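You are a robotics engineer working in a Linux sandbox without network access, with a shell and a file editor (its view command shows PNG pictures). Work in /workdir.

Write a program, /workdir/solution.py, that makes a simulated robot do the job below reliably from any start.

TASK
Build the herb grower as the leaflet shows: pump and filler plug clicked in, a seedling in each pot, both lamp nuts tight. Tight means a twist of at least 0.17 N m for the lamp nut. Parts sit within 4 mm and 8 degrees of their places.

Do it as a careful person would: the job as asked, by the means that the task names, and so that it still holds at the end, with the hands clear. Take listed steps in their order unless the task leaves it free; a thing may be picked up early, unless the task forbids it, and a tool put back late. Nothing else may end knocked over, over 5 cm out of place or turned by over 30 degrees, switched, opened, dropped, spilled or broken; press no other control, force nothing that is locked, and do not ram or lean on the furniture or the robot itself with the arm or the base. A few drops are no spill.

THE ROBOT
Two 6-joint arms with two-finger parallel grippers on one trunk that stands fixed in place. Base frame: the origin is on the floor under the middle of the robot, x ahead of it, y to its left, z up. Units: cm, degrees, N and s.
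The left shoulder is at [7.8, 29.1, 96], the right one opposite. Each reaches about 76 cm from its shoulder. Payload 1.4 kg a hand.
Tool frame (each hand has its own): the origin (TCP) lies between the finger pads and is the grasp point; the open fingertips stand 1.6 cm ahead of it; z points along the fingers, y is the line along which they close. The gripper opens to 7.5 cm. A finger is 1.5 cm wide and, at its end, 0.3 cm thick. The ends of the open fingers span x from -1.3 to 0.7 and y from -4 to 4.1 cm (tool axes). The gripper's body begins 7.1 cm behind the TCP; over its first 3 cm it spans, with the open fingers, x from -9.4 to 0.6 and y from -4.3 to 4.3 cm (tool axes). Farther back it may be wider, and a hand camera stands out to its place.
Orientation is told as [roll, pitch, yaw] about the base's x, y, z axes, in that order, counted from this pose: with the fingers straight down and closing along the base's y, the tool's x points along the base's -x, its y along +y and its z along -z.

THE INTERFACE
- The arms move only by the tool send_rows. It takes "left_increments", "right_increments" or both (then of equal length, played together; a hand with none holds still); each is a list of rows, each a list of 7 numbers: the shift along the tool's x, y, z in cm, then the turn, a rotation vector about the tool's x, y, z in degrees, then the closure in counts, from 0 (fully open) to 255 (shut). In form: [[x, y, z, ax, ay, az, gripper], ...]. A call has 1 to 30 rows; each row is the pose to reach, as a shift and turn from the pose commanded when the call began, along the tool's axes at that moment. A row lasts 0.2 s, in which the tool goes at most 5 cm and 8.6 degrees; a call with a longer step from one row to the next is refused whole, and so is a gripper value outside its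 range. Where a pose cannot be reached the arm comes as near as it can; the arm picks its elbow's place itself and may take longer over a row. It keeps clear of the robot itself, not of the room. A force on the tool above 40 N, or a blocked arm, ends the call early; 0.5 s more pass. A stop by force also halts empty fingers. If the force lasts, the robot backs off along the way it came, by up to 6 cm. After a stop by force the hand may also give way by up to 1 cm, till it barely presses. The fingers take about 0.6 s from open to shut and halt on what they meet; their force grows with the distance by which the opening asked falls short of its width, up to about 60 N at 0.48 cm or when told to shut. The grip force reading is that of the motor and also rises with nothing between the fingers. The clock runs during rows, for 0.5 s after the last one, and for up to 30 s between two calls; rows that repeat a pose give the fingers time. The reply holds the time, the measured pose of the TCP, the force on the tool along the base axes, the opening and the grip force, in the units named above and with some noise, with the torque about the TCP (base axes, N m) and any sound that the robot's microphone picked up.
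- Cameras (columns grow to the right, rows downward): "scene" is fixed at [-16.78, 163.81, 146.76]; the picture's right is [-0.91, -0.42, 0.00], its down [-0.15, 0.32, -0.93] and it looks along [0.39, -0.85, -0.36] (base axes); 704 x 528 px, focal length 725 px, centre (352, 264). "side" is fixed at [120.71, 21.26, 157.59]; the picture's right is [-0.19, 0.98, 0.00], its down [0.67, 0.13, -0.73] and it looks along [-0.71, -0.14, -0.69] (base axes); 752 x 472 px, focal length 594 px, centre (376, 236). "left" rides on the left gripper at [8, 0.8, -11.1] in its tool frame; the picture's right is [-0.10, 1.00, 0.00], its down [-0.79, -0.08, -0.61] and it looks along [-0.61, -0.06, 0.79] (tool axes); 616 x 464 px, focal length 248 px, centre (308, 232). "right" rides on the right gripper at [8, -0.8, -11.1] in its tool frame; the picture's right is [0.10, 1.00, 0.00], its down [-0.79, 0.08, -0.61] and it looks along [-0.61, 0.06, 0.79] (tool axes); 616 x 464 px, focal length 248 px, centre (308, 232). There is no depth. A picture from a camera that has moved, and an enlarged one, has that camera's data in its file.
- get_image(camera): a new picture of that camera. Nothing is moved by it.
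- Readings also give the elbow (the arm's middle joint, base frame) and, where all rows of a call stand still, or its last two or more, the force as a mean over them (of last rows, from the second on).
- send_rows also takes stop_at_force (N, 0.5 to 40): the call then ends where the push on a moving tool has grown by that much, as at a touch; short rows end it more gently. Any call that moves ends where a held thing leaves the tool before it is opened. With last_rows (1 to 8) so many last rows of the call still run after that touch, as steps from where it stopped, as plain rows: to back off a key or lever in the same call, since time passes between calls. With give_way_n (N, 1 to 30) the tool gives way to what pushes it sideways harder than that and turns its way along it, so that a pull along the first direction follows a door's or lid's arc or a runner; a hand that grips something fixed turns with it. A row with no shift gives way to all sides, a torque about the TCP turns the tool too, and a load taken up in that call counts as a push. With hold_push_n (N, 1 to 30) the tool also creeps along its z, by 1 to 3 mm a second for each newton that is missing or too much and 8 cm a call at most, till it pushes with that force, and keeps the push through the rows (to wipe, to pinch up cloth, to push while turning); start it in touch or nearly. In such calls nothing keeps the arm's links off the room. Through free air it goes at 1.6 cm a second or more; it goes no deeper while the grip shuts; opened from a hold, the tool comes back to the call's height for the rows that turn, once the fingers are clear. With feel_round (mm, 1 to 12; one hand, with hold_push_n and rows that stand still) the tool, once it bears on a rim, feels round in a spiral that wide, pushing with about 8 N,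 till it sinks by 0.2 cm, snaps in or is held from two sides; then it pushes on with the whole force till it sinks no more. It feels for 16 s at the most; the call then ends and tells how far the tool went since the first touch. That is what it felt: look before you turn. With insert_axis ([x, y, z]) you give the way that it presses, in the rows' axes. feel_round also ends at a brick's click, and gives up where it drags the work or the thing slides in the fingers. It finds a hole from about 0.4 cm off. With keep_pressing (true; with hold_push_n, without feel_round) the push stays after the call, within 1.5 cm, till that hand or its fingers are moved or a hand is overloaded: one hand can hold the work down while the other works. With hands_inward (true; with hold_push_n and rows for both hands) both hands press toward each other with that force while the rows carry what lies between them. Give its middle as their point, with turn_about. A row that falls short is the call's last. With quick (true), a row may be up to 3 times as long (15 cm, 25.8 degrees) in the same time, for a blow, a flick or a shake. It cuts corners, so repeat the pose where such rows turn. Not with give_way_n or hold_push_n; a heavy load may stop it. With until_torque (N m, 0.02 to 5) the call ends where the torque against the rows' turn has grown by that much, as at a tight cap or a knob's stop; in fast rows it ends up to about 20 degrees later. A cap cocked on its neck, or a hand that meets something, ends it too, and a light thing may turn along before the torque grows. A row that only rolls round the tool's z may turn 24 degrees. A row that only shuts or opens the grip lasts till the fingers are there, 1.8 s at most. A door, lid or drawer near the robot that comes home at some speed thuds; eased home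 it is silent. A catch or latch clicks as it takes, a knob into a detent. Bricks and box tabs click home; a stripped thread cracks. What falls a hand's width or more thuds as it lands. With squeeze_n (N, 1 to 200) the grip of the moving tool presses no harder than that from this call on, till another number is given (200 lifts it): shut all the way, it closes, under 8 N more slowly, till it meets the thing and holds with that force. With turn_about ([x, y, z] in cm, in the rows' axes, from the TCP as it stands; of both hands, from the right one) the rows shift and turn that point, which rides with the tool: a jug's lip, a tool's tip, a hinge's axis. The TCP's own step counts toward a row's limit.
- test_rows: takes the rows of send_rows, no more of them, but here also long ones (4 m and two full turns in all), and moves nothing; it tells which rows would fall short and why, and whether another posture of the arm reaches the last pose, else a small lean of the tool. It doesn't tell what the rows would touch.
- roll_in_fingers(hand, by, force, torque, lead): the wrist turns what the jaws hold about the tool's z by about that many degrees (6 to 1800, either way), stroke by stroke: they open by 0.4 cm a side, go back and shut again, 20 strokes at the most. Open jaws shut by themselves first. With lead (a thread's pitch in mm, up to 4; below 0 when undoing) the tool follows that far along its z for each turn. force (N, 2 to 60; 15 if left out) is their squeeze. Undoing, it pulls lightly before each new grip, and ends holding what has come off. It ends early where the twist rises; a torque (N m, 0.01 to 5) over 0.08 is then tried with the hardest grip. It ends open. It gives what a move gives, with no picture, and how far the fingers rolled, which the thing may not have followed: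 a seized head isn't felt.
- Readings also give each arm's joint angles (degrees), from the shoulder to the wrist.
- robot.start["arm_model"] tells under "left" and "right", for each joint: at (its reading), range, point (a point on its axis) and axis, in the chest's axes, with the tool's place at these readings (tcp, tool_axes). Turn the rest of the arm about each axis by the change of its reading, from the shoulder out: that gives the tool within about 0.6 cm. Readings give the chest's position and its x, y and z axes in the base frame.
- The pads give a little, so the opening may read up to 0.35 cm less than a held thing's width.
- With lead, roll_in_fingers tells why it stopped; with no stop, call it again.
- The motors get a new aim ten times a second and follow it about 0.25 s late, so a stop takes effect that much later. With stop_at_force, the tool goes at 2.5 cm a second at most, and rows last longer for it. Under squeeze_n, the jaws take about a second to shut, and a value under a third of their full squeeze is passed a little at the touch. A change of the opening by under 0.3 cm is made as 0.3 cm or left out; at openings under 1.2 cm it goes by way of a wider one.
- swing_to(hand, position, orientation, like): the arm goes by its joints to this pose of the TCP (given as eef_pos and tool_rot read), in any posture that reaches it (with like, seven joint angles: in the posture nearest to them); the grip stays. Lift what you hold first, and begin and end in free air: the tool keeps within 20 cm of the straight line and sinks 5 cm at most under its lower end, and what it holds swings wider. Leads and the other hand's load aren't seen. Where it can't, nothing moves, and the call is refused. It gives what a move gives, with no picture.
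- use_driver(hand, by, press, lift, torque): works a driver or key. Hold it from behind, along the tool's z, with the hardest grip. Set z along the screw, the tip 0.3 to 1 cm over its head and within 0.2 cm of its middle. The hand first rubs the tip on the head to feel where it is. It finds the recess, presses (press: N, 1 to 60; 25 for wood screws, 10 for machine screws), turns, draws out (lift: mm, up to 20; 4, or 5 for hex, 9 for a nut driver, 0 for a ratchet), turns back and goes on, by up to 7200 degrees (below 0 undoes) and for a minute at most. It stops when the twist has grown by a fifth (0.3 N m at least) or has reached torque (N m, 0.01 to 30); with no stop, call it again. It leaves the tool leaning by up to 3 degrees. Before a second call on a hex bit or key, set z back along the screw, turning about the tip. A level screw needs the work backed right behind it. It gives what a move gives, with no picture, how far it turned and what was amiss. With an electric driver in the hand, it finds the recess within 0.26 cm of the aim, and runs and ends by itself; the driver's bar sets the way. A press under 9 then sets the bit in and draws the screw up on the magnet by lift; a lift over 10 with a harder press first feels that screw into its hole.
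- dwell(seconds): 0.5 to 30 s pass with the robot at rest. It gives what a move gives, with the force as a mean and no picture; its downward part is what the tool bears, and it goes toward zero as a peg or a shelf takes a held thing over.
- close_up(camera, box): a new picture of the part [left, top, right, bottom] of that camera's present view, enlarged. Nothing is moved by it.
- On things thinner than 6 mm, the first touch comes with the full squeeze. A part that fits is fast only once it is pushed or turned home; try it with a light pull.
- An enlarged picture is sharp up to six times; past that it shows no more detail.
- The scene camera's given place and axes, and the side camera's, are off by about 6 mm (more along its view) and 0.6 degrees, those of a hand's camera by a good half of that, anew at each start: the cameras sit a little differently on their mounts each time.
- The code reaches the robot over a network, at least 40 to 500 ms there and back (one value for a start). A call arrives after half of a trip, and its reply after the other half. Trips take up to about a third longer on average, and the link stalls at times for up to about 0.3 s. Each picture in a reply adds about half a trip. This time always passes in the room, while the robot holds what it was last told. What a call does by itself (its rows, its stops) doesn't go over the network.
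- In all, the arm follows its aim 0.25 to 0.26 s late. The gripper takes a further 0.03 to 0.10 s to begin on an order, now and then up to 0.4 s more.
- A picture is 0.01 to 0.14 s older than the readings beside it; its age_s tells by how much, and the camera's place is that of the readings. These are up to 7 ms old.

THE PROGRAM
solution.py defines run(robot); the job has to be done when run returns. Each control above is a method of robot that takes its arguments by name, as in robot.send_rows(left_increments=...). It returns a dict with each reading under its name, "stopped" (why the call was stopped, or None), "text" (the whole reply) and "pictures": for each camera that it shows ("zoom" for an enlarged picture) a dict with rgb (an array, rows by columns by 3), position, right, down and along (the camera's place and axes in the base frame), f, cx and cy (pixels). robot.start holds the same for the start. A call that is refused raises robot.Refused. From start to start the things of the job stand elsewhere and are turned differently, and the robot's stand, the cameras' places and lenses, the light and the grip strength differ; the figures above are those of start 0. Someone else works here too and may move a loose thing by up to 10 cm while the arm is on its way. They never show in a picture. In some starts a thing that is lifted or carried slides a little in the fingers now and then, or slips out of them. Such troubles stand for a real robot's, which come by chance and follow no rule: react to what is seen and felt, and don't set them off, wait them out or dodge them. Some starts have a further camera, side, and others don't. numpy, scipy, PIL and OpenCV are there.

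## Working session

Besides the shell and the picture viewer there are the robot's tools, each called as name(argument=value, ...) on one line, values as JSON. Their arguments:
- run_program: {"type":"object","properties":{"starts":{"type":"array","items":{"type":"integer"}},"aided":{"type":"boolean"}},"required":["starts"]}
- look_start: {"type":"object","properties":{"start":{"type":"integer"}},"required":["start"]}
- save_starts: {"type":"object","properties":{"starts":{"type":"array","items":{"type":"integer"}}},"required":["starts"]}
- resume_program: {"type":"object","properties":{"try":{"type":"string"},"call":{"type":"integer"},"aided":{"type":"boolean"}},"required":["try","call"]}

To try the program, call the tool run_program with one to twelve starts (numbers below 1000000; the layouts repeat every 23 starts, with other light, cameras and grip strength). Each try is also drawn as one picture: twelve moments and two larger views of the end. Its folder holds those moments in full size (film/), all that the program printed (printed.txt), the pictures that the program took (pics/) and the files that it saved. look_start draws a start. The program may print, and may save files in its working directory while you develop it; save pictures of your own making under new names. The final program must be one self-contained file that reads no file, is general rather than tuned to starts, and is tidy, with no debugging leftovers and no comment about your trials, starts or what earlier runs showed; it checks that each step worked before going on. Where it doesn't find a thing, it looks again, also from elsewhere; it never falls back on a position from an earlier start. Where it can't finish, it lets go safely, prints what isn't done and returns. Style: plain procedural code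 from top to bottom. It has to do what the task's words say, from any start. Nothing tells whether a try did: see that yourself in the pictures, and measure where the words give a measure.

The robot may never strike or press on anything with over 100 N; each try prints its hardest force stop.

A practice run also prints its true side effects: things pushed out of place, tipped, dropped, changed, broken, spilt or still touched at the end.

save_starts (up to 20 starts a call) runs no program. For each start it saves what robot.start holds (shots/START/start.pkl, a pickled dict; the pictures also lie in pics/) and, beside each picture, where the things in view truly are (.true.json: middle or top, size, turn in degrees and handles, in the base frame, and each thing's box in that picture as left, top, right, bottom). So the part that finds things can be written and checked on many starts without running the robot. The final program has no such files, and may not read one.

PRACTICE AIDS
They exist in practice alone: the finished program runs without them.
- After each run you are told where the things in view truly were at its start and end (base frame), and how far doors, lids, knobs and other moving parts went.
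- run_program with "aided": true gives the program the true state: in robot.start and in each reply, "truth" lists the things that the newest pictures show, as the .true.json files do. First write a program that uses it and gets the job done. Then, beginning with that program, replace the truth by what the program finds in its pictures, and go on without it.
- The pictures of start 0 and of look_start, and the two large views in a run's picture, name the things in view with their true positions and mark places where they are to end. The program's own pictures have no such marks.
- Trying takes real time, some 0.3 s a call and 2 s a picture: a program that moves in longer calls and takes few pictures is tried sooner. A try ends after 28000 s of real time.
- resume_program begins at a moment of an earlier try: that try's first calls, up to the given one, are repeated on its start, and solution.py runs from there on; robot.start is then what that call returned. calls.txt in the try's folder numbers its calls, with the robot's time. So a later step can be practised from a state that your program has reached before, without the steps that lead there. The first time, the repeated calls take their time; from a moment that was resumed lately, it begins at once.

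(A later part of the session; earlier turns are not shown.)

```bash
cd /workdir && cat src/skills.py
```

```text
# ---------------------------------------------------------------- fine moves

# The joints' stiffness in N m a radian, and the angles by which their friction can hold them off their aim.
STIFFNESS = np.array([80.0, 80.0, 80.0, 10.0, 10.0, 10.0])
STICKING = np.array([0.3, 0.3, 0.5, 0.7, 0.7, 0.6])


def led(hand, T):
    """The pose to aim at: as far beyond the one wanted as the joints' friction has been found to need."""
    lead = ARMS[hand]["lead"]
    return pose(T[:3, 3] + lead[:3], turn(lead[3:]) @ T[:3, :3])


def miss_of(hand, T):
    return np.r_[T[:3, 3] - ARMS[hand]["T"][:3, 3], turn_of(T @ inv(ARMS[hand]["T"]))]


def glide(hand, T, step=1.0):
    follow(hand, path_through(hand, in_steps(ARMS[hand]["aim"], [led(hand, T)], step, 6)))
    return miss_of(hand, T)


def home_in(hand, T, within, tries=4):
    for _ in range(tries):
        miss = glide(hand, T)
        say('   home', miss, ARMS[hand]["force"])  # DEV
        if np.all(np.abs(miss) < within * np.array([1, 1, 1.5, 8, 8, 8])):
            return
        ARMS[hand]["lead"] += 0.7 * np.clip(miss, -0.5, 0.5)


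def lift(hand, rise):
    """Raise a hand, as far as it can go of the way asked."""
    ARMS[hand]["lead"] = np.zeros(6)
    for share in (1, 0.7, 0.4):
        above = over(hand, ARMS[hand]["T"], share * rise)
        if above is not None:
            glide(hand, above)
            return


def set_fingers(hand, width, squeeze=200):
    arm = ARMS[hand]
    arm["counts"] = counts_for(width)
    for _ in range(4):
        before = arm["width"]
        with contextlib.suppress(Trouble):
            send({hand: [arm["command"]]}, squeeze_n=squeeze)
        say('   fingers', arm["width"], JOB["reply"][hand + "_grip_force"], arm["force"])  # DEV
        if min(abs(arm["width"] - before), abs(arm["width"] - width)) < 0.12:
            return


def shut_on(hand, kind):
    """Shut the fingers on a part.

    They move by jerks of over 0.3 cm, so on a seedling they make just one, from where it ends in a light hold."""
    arm, width = ARMS[hand], WIDTHS[kind]
    if kind != "seedling":
        set_fingers(hand, width - 1, SQUEEZES[kind])
        return
    for count in range(8):
        set_fingers(hand, width + 0.29)
        if arm["width"] > width + 0.17:
            set_fingers(hand, width - 0.06, SQUEEZES[kind])
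            if JOB["reply"][hand + "_grip_force"] > 2:
                return
            width -= 0.025
        else:
            set_fingers(hand, width + 0.7 + 0.1 * count)


def grips(hand, kind):
    return -0.6 < ARMS[hand]["width"] - WIDTHS[kind] < 0.35 and JOB["reply"][hand + "_grip_force"] > 0.6


def bearing(hand, q, point, force):
    """How far the joints have to be asked beyond where they are, to push with a force at a point."""
    _, places, axes = chain(hand, q)
    return np.degrees(np.cross(axes, point - places) @ force / 100 / STIFFNESS)


def press(hand, T, point, force):
    """Bear straight down on a point from a tool pose, then ease off."""
    q, = path_through(hand, [T])
    beyond = bearing(hand, q, point, -force * UP)
    follow(hand, [q + share * beyond for share in (0.3, 0.53, 0.77, 1, 1, 1, 0.5, 0.5 / force)])
    say(' pressed', force, miss_of(hand, T), ARMS[hand]["force"], JOB["clicked"])  # DEV


# ---------------------------------------------------------------- close looks

def look(cameras, points, margin):
    """Enlarged views of some points and what is round them, from those of the cameras that have any in their picture."""
    return [take(camera, np.vstack([points + margin * nudge for nudge in ALL_NUDGES[:, :3]])) for camera in cameras
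            for view in [camera_now(camera)] if in_picture(view, *project(view, points), 10).any()]


def corners_of(body):
    return apply(body["T"], body["shape"]["skin"])


def grower():
    """The tank and all that has been built onto it. Each has its seat, which is its pose in the tank's frame."""
    return [body for body in JOB["scene"] if "seat" in body]


def whole_grower(doubt=1.0):
    """The grower as a group to be fitted, with each part put back on its seat."""
    T = of_kind("tank")[0]["T"]
    for body in grower():
        body["T"] = T @ body["seat"]
    return grower(), (0.15 * doubt, 0.15 * doubt, 0.03, 0.02, 0.02, 0.6 * doubt), T


def refit(views, groups, reaches=(0.5, 0.25, 0.12), steady=False):
    """Fit bodies anew, but let none that is round spin about its axis."""
    round_ones = [(body, body["T"]) for group in groups for body in group[0] if SYMMETRY.get(body["kind"], 180) < 90]
    lines = fit(views, groups, JOB["scene"], reaches, steady)
    for body, before in round_ones:
        body["T"] = body["T"] @ pose(R=turn(-turn_of(inv(before) @ body["T"]) * UP))
    if not steady: shot(views, lines); say('  refit', *['%s n%d m%.2f w%.2f %s |' % (g[0][0]['kind'], g[0][0]['seen'], g[0][0]['match'], g[0][0]['weakest'], truly(g[0][0])) for g in groups])  # DEV


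def track_grower(views):
    """Fit the grower where it stood, or farther off if it fits much better there, as it does after a push."""
    tank = of_kind("tank")[0]

    def tried(T, reaches):
        tank["T"] = T
        refit(views, [whole_grower()], reaches, True)
        return sum(body["seen"] * body["match"] for body in grower()), tank["T"]
    stood = tank["T"]
    score, pushed = tried(stood, (1.0, 0.5, 0.25, 0.15))
    if score > 20 + 1.15 * tried(stood, (0.3, 0.15))[0]:
        say('  pushed', pushed[:3, 3] - stood[:3, 3])  # DEV
        tried(pushed, (0.15,))


def sight(hand, body):
    """Look closely at a loose part and correct its pose. It is given up as lost if it isn't there."""
    doubt = (0.4, 0.4, 0.03, 1, 1, 4) if body["square"] else (0.4, 0.4, 0.1, 5, 5, 5)
    refit(look([hand], corners_of(body), 1.5), [alone(body, *doubt)], (0.9, 0.5, 0.25, 0.12))
    if body["weakest"] < 0.45 * 0.85 ** JOB["attempt"]:
        lose(body)
        raise Trouble("the %s isn't where it was" % body["kind"])


def is_gone(body):
    """Whether the last views should have shown a body and didn't."""
    return body["seen"] > 40 and body["weakest"] < 0.3 * 0.85 ** JOB["attempt"]


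def has_moved():
    """Whether the last views missed the plainest part of the grower: the deck once that is on, else the tank."""
    return is_gone(next(body for body in of_kind("deck") + of_kind("tank") if "seat" in body))


def lose(body):
    forget(body)
    body.pop("seat", None)
    JOB["lost"][body["kind"]] = body


def follow_slip(hand, views):
    """See whether a load has slid or swung between the fingers since it was taken, and leave it where it fits best."""
    arm, body = ARMS[hand], ARMS[hand]["load"]
    pad = arm["T"] @ pose(PAD * UP)

    def tried(T, doubt, reaches):
        body["T"] = T
        refit(views, [([body], doubt, pad)], reaches, True)
        return body["match"] * body["seen"] / (body["seen"] + 15), body["T"]
    held = tried(arm["T"] @ arm["taken"], FIRM_HOLD, (0.4, 0.25, 0.12))[0]
    last = arm["T"] @ arm["grasp"]
    step = min(20, 90 / np.linalg.norm(corners_of(body) - pad[:3, 3], axis=1).max())
    best, T = 0, last
    for slide, swing in itertools.product((0, 0.9), sorted(step * np.arange(-4, 5), key=abs)):
        if max(best, held - 0.1) < 0.7 and abs(swing) < 45:
            start = shifted(about(pad[:3, 3], swing * pad[:3, 1]) @ last, -slide * UP)
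            best, T = max((best, T), tried(start, LOOSE_HOLD, (1.0, 0.6, 0.3, 0.12)), key=lambda result: result[0])
    say('  slip? held %.2f best %.2f' % (held, best), gap(T, arm["T"] @ arm["taken"]))  # DEV
    if best > held + 0.06:
        arm["taken"] = inv(arm["T"]) @ T
    body["T"] = arm["T"] @ arm["taken"]


def measure(hand, points, host=None):
    """Find how a load sits in the hand, and where the part of the grower stands that is to take it."""
    arm, body = ARMS[hand], ARMS[hand]["load"]
    if not grips(hand, body["kind"]):
        raise Trouble("the %s has left the fingers" % body["kind"])
    views = look(HANDS if host else [hand], points, 12 if body["kind"] == "deck" else 4)
    groups = [([body], FIRM_HOLD, arm["T"] @ pose(PAD * UP))]
    if host:
        track_grower(views)
        groups.append(alone(host, 0.1, 0.1, 0.02, 0.01, 0.01, 0.3))
    follow_slip(hand, views)
    refit(views, groups, (0.35, 0.2, 0.12))
    arm["grasp"] = inv(arm["T"]) @ body["T"]
    if host and (has_moved() if host["kind"] == "tank" else is_gone(host)):
        raise Trouble("the %s isn't where it was" % host["kind"])


# ---------------------------------------------------------------- taking and putting

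# How far a load may be from where it is believed to be in the fingers, along and about the tool's axes.
FIRM_HOLD, LOOSE_HOLD = (0.12, 0.06, 0.12, 1, 2, 1), (0.6, 0.06, 0.6, 1.5, 12, 1.5)


def pick(hand, body, T):
    arm, kind = ARMS[hand], body["kind"]
    hold = inv(body["T"]) @ T
    park(other_of(hand))
    hover(hand, T, 5, opening_for(kind, False))
    sight(hand, body)
    if max(np.divide(gap(T, body["T"] @ hold), (0.4, 4))) > 1 and \
            crowding(hand, body["T"] @ hold, 5, opening_for(kind, False), world_for(hand)) == np.inf:
        raise Trouble("the %s lies otherwise than it seemed to" % kind)
    T = body["T"] @ hold
    home_in(hand, pose(0.6 * T[:3, 3] + 0.4 * arm["T"][:3, 3], T[:3, :3]), 0.2)
    home_in(hand, T, 0.1, 3)
    shut_on(hand, kind)
    if not grips(hand, kind):
        set_fingers(hand, opening_for(kind, False))
        lose(body)
        raise Trouble("the fingers missed the %s" % kind)
    off = pose(-PAD * UP) @ inv(arm["T"]) @ T @ pose(PAD * UP)
    grasp = pose(PAD * UP + off[:3, 3] * [1, 0, 1], turn(turn_of(off) * [0, 1, 0])) @ pose(-PAD * UP) @ inv(hold)
    arm.update(load=body, grasp=grasp, taken=grasp)
    lift(hand, 5)


def carry(hand, station, seated):
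    """Bring a load over a place, turned as suits the arm best. Gives that turn."""
    arm, kind = ARMS[hand], ARMS[hand]["load"]["kind"]
    world, rise = world_with(hand, arm["load"], station), rise_of(kind, seated)
    tools = station @ spins_of(kind) @ inv(arm["grasp"])
    costs = [cost + (cost < np.inf and crowding(hand, shifted(T, 0.4 * UP), rise - 0.4, opening_for(kind, seated) - 0.3, world))
             for T, cost in zip(tools, awkwardness(hand, tools))]
    if min(costs) == np.inf:
        raise Trouble("the %s can't be put there as it is held" % kind)
    hover(hand, tools[np.argmin(costs)], rise)
    return spins_of(kind)[np.argmin(costs)]


def offer(hand, station, host=None):
    """Bring a load over a place, told in the frame of its host if it has one, and look at it there.

    Gives the place, turned as the load is."""
    arm = ARMS[hand]
    for _ in range(3):
        place = host["T"] @ station if host else station
        spin, before = carry(hand, place, bool(host)), arm["grasp"]
        measure(hand, np.vstack([corners_of(arm["load"]), place[:3, 3] + 3 * UP]), host)
        if max(np.divide(gap(inv(before), inv(arm["grasp"])), (0.4, 5))) < 1:
            break
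    return station @ spin


def let_go(hand, rise, seated):
    arm = ARMS[hand]
    kind, arm["load"] = arm["load"]["kind"], None
    set_fingers(hand, opening_for(kind, seated))
    lift(hand, rise)


def set_down(hand, rest):
    arm, body = ARMS[hand], ARMS[hand]["load"]
    rest = offer(hand, rest)
    T = rest @ inv(arm["grasp"])
    home_in(hand, shifted(T, 0.8 * UP), 0.15)
    glide(hand, shifted(T, -0.1 * UP), 0.4)
    let_go(hand, 5, False)
    body.update(T=rest, square=True)
    sight(hand, body)


def set_down_anywhere(hand):
    """Put a load down at the nearest free place that the hand can get to."""
    arm, body = ARMS[hand], ARMS[hand]["load"]
    kind = body["kind"]

    def cost(rest):
        return awkwardness(hand, rest @ spins_of(kind) @ inv(arm["grasp"])).min() + math.dist(rest[:3, 3], arm["T"][:3, 3]) / 8
    for rest in sorted(free_rests(body, 80), key=cost)[:20]:
        with contextlib.suppress(Trouble):
            if arm["load"] and grips(hand, kind):
                set_down(hand, rest)
    if arm["load"]:
        raise Trouble("the %s can't be put down" % kind)


def put_aside(body, away_from):
    for rest in free_rests(body, 60):
        plan = clearances(rest[None, :3, 3], away_from + grower(), 10)[0] > 9 and rest[2, 2] > 0.9 and plan_moves(body, rest, [])
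        if plan and plan[3] < 25:
            pick(plan[0], body, plan[1])
            set_down(plan[0], rest)
            return


def clear_site(tank):
    """Move aside each nut that would be hard to get at once the lamp stands."""
    lamp = [dict(kind="lamp", shape=SHAPES[kind], T=tank["T"] @ pose([x, 0, height]))
            for kind, _, places, height, _ in STEPS if kind in ("post", "bar") for x in places]
    for nut in of_kind("nut"):
        now = plan_moves(nut, nut["T"], [])
        JOB["scene"] += lamp
        then = plan_moves(nut, nut["T"], [])
        del JOB["scene"][-len(lamp):]
        say('site', middle_of(nut), now and now[3], then and then[3])  # DEV
        if now and (not then or then[3] > max(now[3] + 8, 30)):
            put_aside(nut, [dict(tank, T=shifted(tank["T"], 10 * unit(tank["T"][:3, 3] * [1, 1, 0])))])


def plan_draw(bar, seat):
    """How best to hook the shut fingers behind the bar and draw it nearer: the hand, its two poses and the bar's last one."""
    turns = np.array([pose(R=tool_turn(*angles)) for angles in itertools.product(range(-120, 121, 15), range(0, 51, 10), range(-50, 51, 10))])
    others = world_of([body for body in JOB["scene"] if body["kind"] not in ("table", "mat", "bar", "nut")], [])
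    T, plans = bar["T"], []
    far = np.sign(T[:2, 1] @ T[:2, 3])
    for x in (-14.5, 0, 14.5):
        for pull in range(2, 11):
            drawn = T @ (about(np.array([-0.6 * x, 0, 0]), -np.degrees(far * pull / (1.6 * x)) * UP) if x else pose([0, -far * pull, 0]))
            if room_of([dict(bar, T=drawn)], others) < 0.2:
                break
            plan = plan_moves(bar, seat, [], drawn)
            tools = np.array([pose(apply(T, [x, far * y, 0.55])) @ turns @ pose(-1.55 * UP) for y in (3.3, 2.7 - pull)])
            for hand in HANDS:
                cost = awkwardness(hand, tools).sum(0) + 20 * (turns[:, :3, 2] @ T[:3, 1]) ** 2
                plans += [((plan[3] if plan else 70) + cost[i] / 2 - 2 * pull, hand, tools[:, i], drawn) for i in np.argsort(cost)[:6]]
    for cost, hand, tools, drawn in sorted(plans, key=lambda plan: plan[0]):
        world = world_with(hand, bar, shifted(T, -2 * UP))
        if cost < np.inf and sum(crowding(hand, tool, 4, 0, world) for tool in tools) < np.inf:
            print('   draw', round(cost, 1), hand, tools[:, :3, 3].ravel(), tools[0, :3, 2], turn_of(drawn @ inv(T)), joints_for(hand, tools[0]).round())  # DEV
            return hand, *tools, drawn
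    raise Trouble("the bar can't be drawn nearer")


def draw_bar(bar, seat):
    hand, behind, near, drawn = plan_draw(bar, seat)
    swept = [dict(bar, T=between(bar["T"], drawn, share)) for share in (0.3, 0.7, 1)]
    for nut in of_kind("nut"):
        if clearances(middle_of(nut)[None], swept, 5)[0] < 4:
            put_aside(nut, swept)
    park(other_of(hand))
    hover(hand, behind, 4, 0.2)
    before = bar["T"]
    sight(hand, bar)
    if max(np.divide(gap(before, bar["T"]), (0.5, 2))) > 1:
        return
    home_in(hand, shifted(behind, 1.4 * UP), 0.2, 1)
    home_in(hand, behind, 0.2, 2)
    glide(hand, shifted(near, np.clip(glide(hand, near, 0.7)[:3], -1.2, 1.2) * [1, 1, 0.5]))
    say('pulled', miss_of(hand, near), ARMS[hand]["force"])  # DEV
    glide(hand, between(near, behind, 0.2))
    lift(hand, 4)
    bar["T"] = drawn
    refit([take(hand)], [alone(bar, 1.5, 1.5, 0.03, 0.1, 0.1, 6)], (2.5, 1.5, 0.8, 0.4, 0.2))


def bring(kind, seat):
    """Get a loose part into a hand so that it can be put on a seat, by way of other places if need be. Gives the hand."""
    for _ in range(9):
        loose = sorted((body for body in of_kind(kind) if "seat" not in body), key=lambda body: math.dist(middle_of(body), seat[:3, 3]))
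        plans = [(*plan, body) for body in loose for plan in [plan_moves(body, seat, [])] if plan]
        for count, body in enumerate(loose * 2):
            if all(plan[3] > (100 if kind == "bar" else 48 if count else 32) for plan in plans):
                plans += [(*plan, body) for plan in [plan_moves(body, seat, free_rests(body))] if plan]
        if plans:
            hand, T, rest, cost, body = min(plans, key=lambda plan: plan[3])
            say('take', kind, hand, cost, middle_of(body), 'tilt %d' % angle(body["T"][:3, 2], UP), 'tool', T[:3, 2], 'rest', rest is not None and rest[:3, 3])  # DEV
            pick(hand, body, T)
            if rest is None:
                return hand
            set_down(hand, rest)
        elif kind == "bar" and loose[0]["square"]:
            draw_bar(loose[0], seat)
        elif JOB["grace"] < 0.75:
            JOB["grace"] += 0.1
        elif loose:
            lose(loose[0])
            break
    raise Trouble("no way was found to get the %s to its seat" % kind)
```

```bash
cd /workdir && cat src/seat.py
```

```text
# ---------------------------------------------------------------- putting parts on their seats

def dip(hand, poses):
    """Rise to the first of some poses and come down through the rest, each joint from the same side every time."""
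    path = path_through(hand, [led(hand, T) for T in poses])
    wound = path[0] + np.where(path[0] > path[-1] - 0.02, STICKING, -STICKING)
    follow(hand, [wound] * 3 + path)
    return miss_of(hand, poses[-1])


def find_mouth(hand, key, host, mouth, turned):
    """Tap a point of the load round the mouth of its seat, a point of the host, and yield each time it drops in.

    `turned` gives the load's rotation for each height of that point over the mouth. Where a part drops in by little,
    the height of the rim is first felt beside the mouth. Then, or if the first taps fail, the other camera comes to look crosswise."""
    arm, body = ARMS[hand], ARMS[hand]["load"]
    shallow = body["kind"] in ("pump", "plug", "nut")

    def poses(heights, aside):
        return [pose(apply(host["T"], mouth) + aside + h * UP, turned(h)) @ pose(-key) @ inv(arm["grasp"]) for h in heights]

    def tap(aside):
        """Touch down beside the mouth's middle and bear on it. Gives the height reached."""
        dip(hand, poses([1.2, 0.8, 0.5, 0.3, 0.15, 0], aside))
        astray = apply(body["T"], key) - apply(host["T"], mouth) - aside
        path = path_through(hand, [led(hand, T) for T in poses([-0.15, -0.3] if shallow else [-0.2, -0.4, -0.65], aside)])
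        follow(hand, path + [path[-1] + bearing(hand, path[-1], apply(body["T"], key), -force * UP) for force in (1, 2)])
        say(' peck', aside[:2], 'touch', astray + aside, 'landed', apply(body["T"], key) - apply(host["T"], mouth), arm["force"])  # DEV
        arm["lead"][:2] -= 0.7 * astray[:2]
        return apply(body["T"], key)[2] - apply(host["T"], mouth)[2]
    glide(hand, *poses([1.6], 0))
    across = unit(arm["T"][:3, 1] * [1, 1, 0])
    along = np.cross(UP, across)
    for count in range(20):
        if count == (0 if shallow else 4):
            side = np.sign(across @ (ARM_BASE[other_of(hand)] - arm["T"][:3, 3]))
            any(aim(other_of(hand), apply(host["T"], mouth), distance, side * across + 0.6 * UP) for distance in (27, 40, 55))
            say('crosswise', camera_now(other_of(hand))["eye"]["T"][:3, 3] - apply(host["T"], mouth), across)  # DEV
        if count % 4 == 0:
            for _ in range(3):
                before = arm["grasp"]
                arm["lead"] += np.clip(dip(hand, poses([1.6, 1.2, 0.9, 0.7, 0.55, 0.4], 0)), -1, 1) * [1, 1, 0, 1, 1, 1]
                measure(hand, np.vstack([apply(host["T"], mouth), apply(body["T"], key) if key.any() else arm["T"][:3, 3]]), host)
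                if max(np.divide(gap(before @ pose(key), arm["grasp"] @ pose(key)), (0.3, 2.5))) < 1:
                    break
            dropped = max(tap(0.5 * across), -0.22) - 0.18 if shallow else -0.55
        spiral = 0.13 * math.cos(2.4 * count) * along + 0.07 * math.sin(2.4 * count) * across
        if tap(math.sqrt(count) * (count % 4 > 0) * spiral) < dropped:
            park(other_of(hand))
            yield
    raise Trouble("the %s doesn't go into its seat" % body["kind"])


def lowered(hand, seat):
    """The tool's pose with its load let straight down to the height of a seat."""
    return shifted(ARMS[hand]["T"], (seat[2, 3] - ARMS[hand]["load"]["T"][2, 3]) * UP)


def entries(hand, host, seat):
    """Yield the tool's pose with its load right down, each time the load's foot has been got into its seat."""
    mouth = seat[:3, 3] + DEPTHS[ARMS[hand]["load"]["kind"]] * UP
    for _ in find_mouth(hand, np.zeros(3), host, mouth, lambda h: (host["T"] @ seat)[:3, :3]):
        yield lowered(hand, host["T"] @ seat)


def insert(hand, host, seat):
    """Put a load into a close seat and push it down."""
    body, seat = ARMS[hand]["load"], offer(hand, seat, host)
    for T in entries(hand, host, seat):
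        ARMS[hand]["lead"] /= 2
        glide(hand, T, 0.4)
        press(hand, T, body["T"][:3, 3], 7)
        if miss_of(hand, T)[2] > -0.3:
            break
    let_go(hand, rise_of(body["kind"], True), True)
    return seat


def clicks(hand, T, point):
    """Press ever harder on a point from a tool pose, and tell whether a click has been heard."""
    for force in (12, 22, 32):
        with contextlib.suppress(Trouble):
            press(hand, T, point, force)
        if JOB["clicked"]:
            return True
    return False


def snap_in(hand, host, seat):
    """Put the pump or the plug into its seat and press till it clicks: as it is held, or else with the fingertips on its top."""
    arm, body = ARMS[hand], ARMS[hand]["load"]
    kind, seat, JOB["clicked"] = body["kind"], offer(hand, seat, host), False
    for T in itertools.islice(entries(hand, host, seat), 2):
        if clicks(hand, T, body["T"][:3, 3]):
            break
    let_go(hand, rise_of(kind, True), True)
    if not JOB["clicked"]:
        set_fingers(hand, 1.3)
        top, tips = apply(host["T"] @ seat, TOPS[kind] * UP), apply(arm["T"], TIP + PAD * UP)
        T = shifted(arm["T"], top - [*tips[:2, :2].mean(0), tips[:, 2].min()])
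        home_in(hand, shifted(T, 0.9 * UP), 0.12)
        glide(hand, T, 0.3)
        clicks(hand, T, top)
        lift(hand, 4)
    if not JOB["clicked"]:
        body["square"] = False
        raise Trouble("the %s doesn't click in" % kind)
    body["fast"] = True
    return seat


def drop_in(hand, host, seat):
    """Lower a tapering load most of the way into its seat, and let it settle there."""
    arm, kind = ARMS[hand], ARMS[hand]["load"]["kind"]
    above = offer(hand, shifted(seat, FALLS[kind] * UP), host)
    deeper = GRIPS[kind][0][1] - apply(inv(arm["grasp"]), TIP + PAD * UP)[:, 2].min()
    T = shifted(host["T"] @ above @ inv(arm["grasp"]), np.clip(deeper, -0.4, 1.0) * UP)
    home_in(hand, shifted(T, (DEPTHS[kind] - FALLS[kind] + 0.4) * UP), 0.15)
    miss = glide(hand, T, 0.5)
    say('down', miss, ARMS[hand]["force"])  # DEV
    if miss[2] < -1.2:
        raise Trouble("the %s has met the rim of its seat" % kind)
    if miss[2] < -0.5:
        glide(hand, shifted(T, 0.5 * miss[:3]))
    set_fingers(hand, opening_for(kind, True))
    if arm["width"] < opening_for(kind, True) - 0.3:
        shut_on(hand, kind)
        lift(hand, 0.8)
    let_go(hand, 4, True)
    return shifted(above, -FALLS[kind] * UP)


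def leaning(tank, seat):
    """The pose in which the bar is let go: a little above its seat and leant toward the robot, which eases the reach."""
    return seat @ pose(0.4 * UP, turn([8 * np.sign(tank["T"][:2, 1] @ tank["T"][:2, 3]), 0, 0]))


def hang_bar(hand, tank, seat):
    """Thread the bar onto the stud next to the hand, with its other end raised, and then onto the other stud."""
    arm, tip = ARMS[hand], 17.15 * UP
    held = offer(hand, leaning(tank, seat), tank)
    keys = sorted(np.outer(SOCKETS, [1, 0, 0]), key=lambda key: np.linalg.norm(apply(arm["grasp"], key)))
    posts = [min(of_kind("post"), key=lambda post: math.dist(middle_of(post), apply(tank["T"] @ held, key))) for key in keys]

    def pitched(rise):
        return (tank["T"] @ held)[:3, :3] @ turn([0, -np.degrees(rise / (2 * keys[1][0])), 0])
    next(find_mouth(hand, keys[0], posts[0], tip, lambda h: pitched(2.2)))
    keep('first stud')  # DEV
    for _ in find_mouth(hand, keys[1], posts[1], tip, lambda h: pitched(h + 1.2)):
        measure(hand, corners_of(arm["load"]), posts[1])
        say('threaded', apply(arm["load"]["T"], keys)[:, 2] - apply(posts[1]["T"], tip)[2])  # DEV
        if apply(arm["load"]["T"], keys)[:, 2].max() < apply(posts[1]["T"], tip)[2] - 0.7:
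            break
    say('down', glide(hand, lowered(hand, tank["T"] @ held), 0.4), arm["force"])  # DEV
    glide(hand, lowered(hand, tank["T"] @ held), 0.4)
    let_go(hand, 4, True)
    return seat @ pose(R=turn([0, 0, 180 * (held[0, 0] < 0)]))


def check_seat(body, host, seat):
    """See that a part sits on its seat, or has clicked into it, and count it in with the grower. Else it counts as loose or lost."""
    body.pop("seat", None)
    body["T"] = host["T"] @ seat
    middle, views = middle_of(body), []
    for toward in (None, [-0.5, 0.4, 1], [-0.5, -0.4, 1]):
        hand = nearer_hand(middle)
        if toward is None:
            views += look(HANDS, corners_of(body), 2.5)
        else:
            park(other_of(hand))
            views += look([hand], corners_of(body), 2.5) if aim(hand, middle + 2 * UP, 25, toward) else []
        track_grower(views)
        body["T"] = host["T"] @ seat
        refit(views, [alone(body, 0.2, 0.2, 0.15, 3, 3, 2), whole_grower()])
        off = inv(host["T"] @ seat) @ body["T"]
        shift = apply(off, body["shape"]["middle"]) - body["shape"]["middle"]
        say('seat', body["kind"], shift, turn_of(off))  # DEV
        upright = angle(off[:3, 2], UP) < 2.5 + 14 / body["shape"]["radius"]
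        if "fast" in body or (body["match"] > 0.45 and np.hypot(*shift[:2]) < 0.45 and shift[2] < 0.22 and upright):
            body["T"] = host["T"] @ seat @ pose(shift * [0.7, 0.7, 0] * ("fast" not in body), turn(turn_of(off) * UP))
            body["seat"] = inv(of_kind("tank")[0]["T"]) @ body["T"]
            return body
    lose(body)
    if views:
        admit(identify(views, [dict(body, T=host["T"] @ seat)], ALL_NUDGES), views, 0.55)
    say('unseated', missing([body["kind"]]), truly(JOB["scene"][-1]))  # DEV
    raise Trouble("the %s doesn't sit on its seat" % body["kind"])


# ---------------------------------------------------------------- screwing the nuts on

PITCH, THREAD = 0.1, 0.6  # a nut's way in a turn, and from the start of the thread down to the bar
SNUG, TIGHT = 0.17, 0.4  # twists as they are read, with the joints' friction in them


def arc_of(hand, centre, grasp):
    """The widest turn, clockwise from a first heading to a last, that a hand can make about a nut on its stud."""
    headings = np.arange(0, 360, 5)
    tools = np.array([pose(centre, turn(heading * UP)) for heading in headings]) @ inv(grasp)
    world = world_for(hand, *of_kind("nut", "post"))
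    free = [np.all(leeway(q) > [8, 8, 14, 12, 12, 12]) and room_at(hand, q, 3.8, world) > 0.3 for q in joints_for(hand, tools)]
    runs = [list(run) for fits, run in itertools.groupby(range(2 * len(free)), lambda i: free[i % len(free)]) if fits]
    widest = max(runs + [[0]], key=len)
    return 5 * widest[-1], 5 * widest[0]


def swing(hand, centre, grasp, first, last, push=0.0, step=17.0):
    """A path that turns a hand about a nut's axis while it bears down on it."""
    headings = np.linspace(first, last, math.ceil(abs(last - first) / step) + 1)
    return [q + bearing(hand, q, centre, -push * UP)
            for q in path_through(hand, [pose(centre, turn(heading * UP)) @ inv(grasp) for heading in headings])]


def stroke(hand, width, path, squeeze=200):
    """Open or shut the fingers, then follow a path briskly."""
    ARMS[hand]["counts"] = counts_for(width)
    send({hand: [ARMS[hand]["command"]] + commands_for(hand, path)}, quick=True, squeeze_n=squeeze)


def start_nut(hand, post, seat):
    """Set a nut on its stud, from a heading at which the two cameras see it crosswise, and give it the first turn."""
    arm, nut = ARMS[hand], ARMS[hand]["load"]
    offer(hand, seat, post)
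    mouth = seat[:3, 3] + DEPTHS["nut"] * UP
    first, last = arc_of(hand, apply(post["T"], mouth + 1.2 * UP), arm["grasp"])
    if first - last < 50:
        raise Trouble("the nut can't be turned as it is held")
    watched = unit((middle_of(post) - chain(other_of(hand), parked(other_of(hand)))[0][:3, 3]) * [1, 1, 0])
    first = max(range(first, last + 49, -5), key=lambda heading: min(abs(turn(heading * UP) @ arm["grasp"][1, :3] @ watched), 0.7))
    go(hand, *path_through(hand, [pose(apply(post["T"], mouth + 1.6 * UP), turn(first * UP)) @ inv(arm["grasp"])]))
    next(find_mouth(hand, np.zeros(3), post, mouth, lambda h: turn(first * UP)))
    centre = nut["T"][:3, 3].copy()
    press(hand, arm["T"], centre, 6)
    follow(hand, swing(hand, centre, arm["grasp"], first, last, 3, 8))
    say('started', first - last, nut["T"][:3, 3] - centre, arm["force"], arm["moment"])  # DEV
    follow(hand, swing(hand, centre, arm["grasp"], last, last))
    let_go(hand, 2, True)
    return shifted(seat, THREAD * UP)


def tighten(hand, centre, grasp, first):
    """Turn a nut on by small steps with the hardest grip. Tells whether it got tight, and the heading reached."""
    shut_on(hand, "nut")
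    twists = [0]
    for heading in np.arange(first, first - 50, -2.5):
        follow(hand, swing(hand, centre, grasp, heading, heading, 1))
        twists.append(ARMS[hand]["moment"][2])
        say('  twist', first - heading, ARMS[hand]["moment"], ARMS[hand]["force"], miss_of(hand, pose(centre, turn(heading * UP)) @ inv(grasp)))  # DEV
        if min(twists[-2:]) > TIGHT or np.mean(twists[-7:]) > 0.85 * TIGHT:
            return True, heading
        if max(twists[-2:]) < SNUG and heading < first - 20:
            break
    return False, heading


def screw_down(nut, post, seat):
    """Run a started nut down with a grip so light that it slips when the nut is snug, then tighten it."""
    centre = middle_of(nut) - 0.5 * UP
    options = [(hand, inv(hold)) for hand in HANDS for hold, cost in zip(*grasps_of("nut"))
               if not cost and 0.4 < hold[0, 2] < 0.8 and hold[2, 2] < 0]
    hand, grasp = max(options, key=lambda option: np.subtract(*arc_of(option[0], centre, option[1])))
    arm, (first, last) = ARMS[hand], arc_of(hand, centre, grasp)
    say('arc', hand, first, last, inv(grasp)[:3, 2])  # DEV
    heading, turned = (first + last) / 2, 0
    park(other_of(hand))
    hover(hand, pose(centre, turn(heading * UP)) @ inv(grasp), 2.5, 3.8)
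    for count in itertools.count():
        if count % 5 == 0:
            views = look(HANDS, corners_of(nut), 4)
            track_grower(views)
            refit(views, [alone(nut, 0.15, 0.15, 0.1, 0.5, 0.5, 0.5)])
            centre[:2] = middle_of(nut)[:2]
            say('nut height', (inv(post["T"] @ seat) @ nut["T"])[:3, 3], 'centre', centre)  # DEV
            glide(hand, pose(centre, turn(heading * UP)) @ inv(grasp))
        stroke(hand, 3.8, swing(hand, centre, grasp, heading, first))
        stroke(hand, WIDTHS["nut"] - 1, swing(hand, centre, grasp, first, last, 3 if count < 3 else 1), 9)
        heading, turned = last, turned + first - last
        say('turned', turned, miss_of(hand, pose(centre, turn(last * UP)) @ inv(grasp)), arm["force"], arm["moment"], arm["width"])  # DEV
        if not grips(hand, "nut") or turned > 1.6 * 360 * THREAD / PITCH:
            set_fingers(hand, 3.8)
            del nut["seat"]
            nut["square"] = False
            raise Trouble("the nut doesn't run down its stud")
        sunk = min(PITCH * (first - last) / 360, centre[2] - (post["T"] @ seat)[2, 3] - 0.1)
        centre[2] -= sunk
        nut.update(T=shifted(nut["T"], -sunk * UP), seat=shifted(nut["seat"], -sunk * UP))
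        if arm["moment"][2] > SNUG or turned > 360 * THREAD / PITCH:
            start = min(first, (first + last) / 2 + 15)
            stroke(hand, 3.8, swing(hand, centre, grasp, heading, start))
            tight, heading = tighten(hand, centre, grasp, start)
            if tight:
                break
        if count % 5 == 4:
            set_fingers(hand, 3.8)
    set_fingers(hand, 3.8)
    lift(hand, 2.5)
    if (inv(post["T"] @ seat) @ nut["T"])[2, 3] > 0.35:
        raise Trouble("the nut has jammed above the bar")
    nut["fast"] = True
```

```bash
cd /workdir && awk -F'[][ ]' '$2>=470' runs/050_start23/log.txt | cut -c1-260 | head -150
```

```text
[472 772s]   slip? held 0.87 best 0.00 (0.11571632746000443, 0.7433847825655471)
[472 772s]   refit post n382 m0.90 w0.69 err [ 0.12  0.01 -0.1 ] tilt 0.6/1 | tank n41 m0.90 w0.68 err [0.04 0.12 0.01] tilt 0.0/0 |
[474 777s]  peck [-0. -0.] touch [ 0.02  0.1  -0.03] landed [ 0.24  0.33 -0.1 ] [ 0.1 -0.9  3.6]
[476 781s]  peck [0.1  0.05] touch [ 0.05 -0.   -0.32] landed [-0.02 -0.13 -1.19] [1.6 1.3 2.5]
[478 784s]  pressed 7 [-0.04 -0.04  0.17  0.05 -0.23 -0.08] [-1.  -1.1  0.5] True
[479 786s]    fingers 2.09 0.0 [-0.04  0.11  0.12]
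[482 788s]   refit post n319 m0.97 w0.96 err [ 0.08  0.06 -0.08] tilt 0.1/0 | tank n52 m0.87 w0.61 err [-0.01  0.16  0.03] tilt 0.0/0 |
[482 788s] seat post [ 0.06 -0.1  -0.08] [-0.02  0.07 -0.33]
[482 788s] kept STEP
[484 788s]   refit tank n310 m0.70 w0.64 err [0.01 0.17 0.07] tilt 0.0/0 |
[484 788s] WATCH tank 310 0.70 0.64 | deck 327 0.97 0.89 | plug 47 0.98 0.72 | pot 55 0.93 0.68 | pot 47 0.96 0.70 | pot 55 0.96 0.68 | pot 40 0.98 0.73 | pump 0 0.00 0.00 | seedling 21 0.86 0.68 | seedling 22 0.96 0.70 | seedling 25 0.92 0.64 | seedling 23 0.
[487 817s]   refit nut n287 m0.93 w0.66 err [0.03 0.04 0.01] tilt 0.0/0 |
[488 819s]    home [-0.13 -0.07 -0.4  -0.06  0.59  0.16] [ 0.5 -0.3  0.6]
[489 820s]    home [ 0.02 -0.01 -0.04 -0.09  0.17  0.18] [1.4 0.2 0.5]
[490 821s]    home [-0.03 -0.05 -0.09 -0.08  0.24  0.24] [3.5 1.  0. ]
[491 822s]    fingers 2.41 60.0 [-2.17 -0.04  0.29]
[492 822s]    fingers 2.41 60.3 [-1.93 -0.2   0.26]
[495 827s]   slip? held 0.80 best 0.80 (0.050162590117270416, 1.178192357841823)
[495 827s]   refit nut n162 m0.90 w0.67 err [-0.01  0.1   0.03] tilt 0.7/0 |
[496 829s]    home [-0.12 -0.13 -0.08 -0.17  0.12 -0.13] [ 0.7 -0.2 -0.5]
[498 831s]    fingers 3.8 0.1 [ 1.21 -0.46 -0.13]
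[500 833s]   refit nut n286 m0.90 w0.65 err [-0.09  0.28  0.  ] tilt 0.1/0 |
[503 841s]   refit bar n436 m0.95 w0.86 err [-0.    0.05 -0.02] tilt 0.6/0 |
[504 842s]    home [ 0.    0.02 -0.41 -0.15  0.25  0.25] [-2.4 -0.6  0.6]
[505 843s]    home [-0.12  0.16 -0.17  0.02  0.42  0.07] [-0.1 -0.6  0.9]
[507 847s] pulled [-0.19 -0.16 -0.37 -0.7   2.1  -0.54] [4.4 0.5 0.2]
[510 850s]   refit bar n327 m0.95 w0.88 err [ 0.03  0.06 -0.02] tilt 0.0/0 |
[510 850s] take bar right 40.61 [63.03  5.36 75.68] tilt 0 tool [ 0.17  0.69 -0.71] rest False
[513 855s]   refit bar n482 m1.00 w0.97 err [ 0.06 -0.05 -0.02] tilt 0.2/0 |
[514 857s]    home [-0.19 -0.02 -0.5  -0.18  0.68  0.18] [ 0.3 -0.2  0.4]
[515 857s]    home [ 0.05  0.04  0.07  0.11 -0.17 -0.01] [-1.6 -0.8  0. ]
[516 859s]    home [-0.13 -0.05 -0.3   0.04  0.02  0.03] [1.3 0.  1. ]
[517 859s]    home [-0.08 -0.06 -0.01  0.05 -0.01  0.03] [3.4 0.4 3.1]
[518 860s]    fingers 3.74 58.3 [3.02 0.11 1.82]
[519 861s]    fingers 3.74 57.8 [ 2.02 -0.03  1.45]
[520 863s] kept holding bar
[520 863s] BAD BAR
[521 867s] resync (0.9669707230777602, 1.660616022939872)
[524 868s]   slip? held 0.98 best 0.00 (0.0, 4.676310850554341e-06)
[524 868s]   refit bar n1118 m0.99 w0.94 err [ 0.11  0.03 -0.04] tilt 6.8/7 | tank n54 m0.91 w0.58 err [0.03 0.14 0.05] tilt 0.1/0 |
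[528 874s]   slip? held 0.97 best 0.00 (0.1298627008955498, 0.6059820845834092)
[528 874s]   refit bar n694 m1.00 w0.98 err [0.04 0.   0.02] tilt 7.1/7 | post n223 m0.78 w0.90 err [0.01 0.08 0.03] tilt 0.1/1 |
[530 879s]  peck [-0. -0.] touch [-0.08 -0.1  -1.14] landed [-0.02 -0.05 -2.04] [ 1.2  0.7 -1.3]
[533 882s]    fingers 4.64 0.1 [-1.04 -0.38 -0.29]
[536 884s]   refit bar n1291 m0.28 w0.31 err [-0.76  0.05 -1.3 ] tilt 1.6/14 | tank n56 m0.89 w0.57 err [0.21 0.19 0.06] tilt 0.1/0 |
[536 884s] seat bar [-0.14 -0.04 -0.19] [-1.22  0.91  0.03]
[539 896s]   refit bar n1655 m0.21 w0.24 err [-0.62 -0.06 -1.25] tilt 7.6/14 | tank n162 m0.95 w0.89 err [0.12 0.17 0.14] tilt 0.1/0 |
[539 896s] seat bar [-0.24 -0.27 -0.22] [ 7.54  1.51 -0.52]
[541 902s]   refit bar n2347 m0.18 w0.22 err [-0.67 -0.07 -1.17] tilt 6.1/14 | tank n274 m0.95 w0.75 err [0.1  0.13 0.13] tilt 0.1/0 |
[541 902s] seat bar [-0.2  -0.24 -0.12] [ 5.98  1.51 -0.39]
[541 902s] unseated [] err [-0.26 -0.43  0.56] tilt 13.2/14
[541 902s] TROUBLE the bar doesn't sit on its seat
Trouble: the bar doesn't sit on its seat
[541 902s] kept STEP
[543 902s]   refit tank n402 m0.77 w0.78 err [0.   0.02 0.08] tilt 0.1/0 |
[543 902s] WATCH tank 402 0.77 0.78 | deck 508 0.96 0.93 | plug 91 0.96 0.95 | pot 87 0.91 0.88 | pot 92 0.94 0.90 | pot 92 0.94 0.82 | pot 61 0.92 0.89 | pump 0 0.00 0.00 | seedling 38 0.87 0.81 | seedling 42 0.81 0.76 | seedling 45 0.74 0.58 | seedling 47 0.
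[543 902s] take bar right 43.24 [52.74 12.07 94.76] tilt 13 tool [-0.09  0.9  -0.44] rest False
[547 922s]   refit bar n652 m0.99 w0.99 err [ 0.06 -0.19  0.22] tilt 14.1/14 |
[548 924s]    home [-0.12  0.07 -0.23  0.18  0.38  0.17] [-7.  -1.2 -1.9]
[549 925s]    home [-0.16  0.07 -0.53 -0.04  0.62  0.25] [-0.3  0.   0.6]
[550 926s]    home [ 0.04  0.07  0.48  0.39 -0.42  0.03] [ 6.9  2.  -0.3]
[551 927s]    home [ 0.02  0.09  0.29  0.29 -0.11 -0.14] [3.1 1.2 1.6]
[552 928s]    fingers 3.74 60.2 [3.84 0.9  1.03]
[553 929s]    fingers 3.74 59.7 [2.28 0.42 0.74]
[554 930s] kept holding bar
[555 932s] resync (1.2428781459049074, 2.4278305199282797)
[558 933s]   slip? held 0.94 best 0.00 (0.0, 0.0)
[558 933s]   refit bar n851 m0.96 w0.88 err [0.17 0.11 0.03] tilt 6.1/6 | tank n43 m0.95 w0.61 err [0.05 0.15 0.07] tilt 0.1/0 |
[558 933s] TROUBLE the tank isn't where it was
Trouble: the tank isn't where it was
[558 933s] kept STEP
[562 938s]   refit tank n312 m0.71 w0.67 err [0.06 0.12 0.04] tilt 0.1/0 |
[562 938s] WATCH tank 312 0.71 0.67 | deck 410 0.93 0.86 | plug 82 0.99 0.96 | pot 78 0.92 0.93 | pot 48 0.96 0.70 | pot 86 0.94 0.86 | pot 41 0.93 0.71 | pump 0 0.00 0.00 | seedling 20 0.86 0.67 | seedling 22 0.96 0.70 | seedling 47 0.90 0.83 | seedling 43 0.
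[562 938s] TROUBLE the bar can't be put down
Trouble: the bar can't be put down
[562 938s] kept STEP
[565 942s]   refit tank n312 m0.69 w0.67 err [0.03 0.14 0.08] tilt 0.1/0 |
[565 942s] WATCH tank 312 0.69 0.67 | deck 413 0.98 0.97 | plug 82 0.98 0.96 | pot 85 0.90 0.91 | pot 48 0.98 0.72 | pot 87 0.93 0.93 | pot 43 0.95 0.73 | pump 0 0.00 0.00 | seedling 21 0.77 0.64 | seedling 22 0.91 0.65 | seedling 47 0.88 0.81 | seedling 40 0.
[567 942s]   refit post n207 m0.03 w0.00 err [-9.06  0.1   7.75] tilt 0.4/111 | tank n52 m0.89 w0.64 err [-0.    0.2   0.08] tilt 0.1/0 |
[567 942s] seat post [ 0.07 -0.03 -0.01] [0.28 0.41 0.17]
[570 956s]   refit post n431 m0.14 w0.06 err [-9.08  0.45  7.75] tilt 2.5/111 | tank n125 m0.83 w0.74 err [0.01 0.15 0.07] tilt 0.1/0 |
[570 956s] seat post [ 0.05  0.37 -0.  ] [-2.28  1.08  0.06]
[571 960s] resync (0.7848313844076391, 1.4925640807504683)
[573 960s]   refit post n671 m0.12 w0.06 err [-8.81  0.2   7.82] tilt 1.4/111 | tank n315 m0.79 w0.82 err [-0.03  0.16  0.08] tilt 0.1/0 |
[573 960s] seat post [0.35 0.11 0.05] [-0.17 -1.37 -0.12]
[573 960s] unseated ['post'] err [-0.18  0.06  0.07] tilt 80.7/80
[573 960s] TROUBLE the post doesn't sit on its seat
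Trouble: the post doesn't sit on its seat
[573 960s] kept STEP
[577 967s]   refit tank n493 m0.75 w0.74 err [-0.01  0.17  0.15] tilt 0.1/0 |
[577 967s] WATCH tank 493 0.75 0.74 | deck 530 0.97 0.94 | plug 79 0.99 0.94 | pot 60 0.92 0.87 | pot 107 0.91 0.91 | pot 56 0.98 0.68 | pot 105 0.96 0.94 | pump 0 0.00 0.00 | seedling 54 0.69 0.56 | seedling 48 0.82 0.56 | seedling 29 0.97 0.67 | seedling 23 
[577 967s] TROUBLE the bar can't be put down
Trouble: the bar can't be put down
[577 967s] kept STEP
[580 972s]   refit tank n493 m0.74 w0.71 err [-0.01  0.17  0.16] tilt 0.1/0 |
[580 972s] WATCH tank 493 0.74 0.71 | deck 532 0.98 0.95 | plug 79 0.99 0.94 | pot 55 0.91 0.68 | pot 107 0.94 0.93 | pot 57 0.97 0.68 | pot 103 0.95 0.94 | pump 0 0.00 0.00 | seedling 54 0.75 0.59 | seedling 46 0.83 0.56 | seedling 29 0.97 0.67 | seedling 23 
[580 972s] TROUBLE the bar can't be put down
Trouble: the bar can't be put down
[580 972s] kept STEP
[583 978s]   refit tank n494 m0.77 w0.75 err [-0.02  0.17  0.17] tilt 0.1/0 |
[583 978s] WATCH tank 494 0.77 0.75 | deck 530 0.98 0.95 | plug 81 0.99 0.94 | pot 61 0.92 0.89 | pot 105 0.93 0.92 | pot 56 0.98 0.68 | pot 104 0.98 0.94 | pump 0 0.00 0.00 | seedling 52 0.75 0.57 | seedling 46 0.85 0.59 | seedling 29 0.97 0.67 | seedling 23 
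[583 978s] TROUBLE the bar can't be put down
Trouble: the bar can't be put down
[583 978s] kept STEP
[586 983s]   refit tank n494 m0.76 w0.73 err [-0.02  0.17  0.17] tilt 0.1/0 |
[586 983s] WATCH tank 494 0.76 0.73 | deck 529 0.98 0.96 | plug 81 0.99 0.94 | pot 62 0.92 0.88 | pot 105 0.93 0.90 | pot 56 0.98 0.68 | pot 105 0.97 0.92 | pump 0 0.00 0.00 | seedling 52 0.75 0.59 | seedling 46 0.87 0.64 | seedling 29 0.97 0.67 | seedling 23 
[586 983s] TROUBLE the bar can't be put down
Trouble: the bar can't be put down
Not done: post, bar, nut, because the bar can't be put down.
[588 994s] END 3
FINAL plug [0.  0.  8.7] 0 | pot [-5.2 -0.1  5.3] 0 | pot [10.6  0.   5.3] 0 | pot [5.3 0.  5.3] 0 | pot [-10.6   0.    5.3] 0 | tank [0. 0. 3.] 0 | bar [ 42.1 -15.3  33.4] 23 | nut [ 48.1 -10.8  -0.3] 0 | post [-15.2  -0.1  11. ] 0 | post [15.2  9.2  3.3] 111
```

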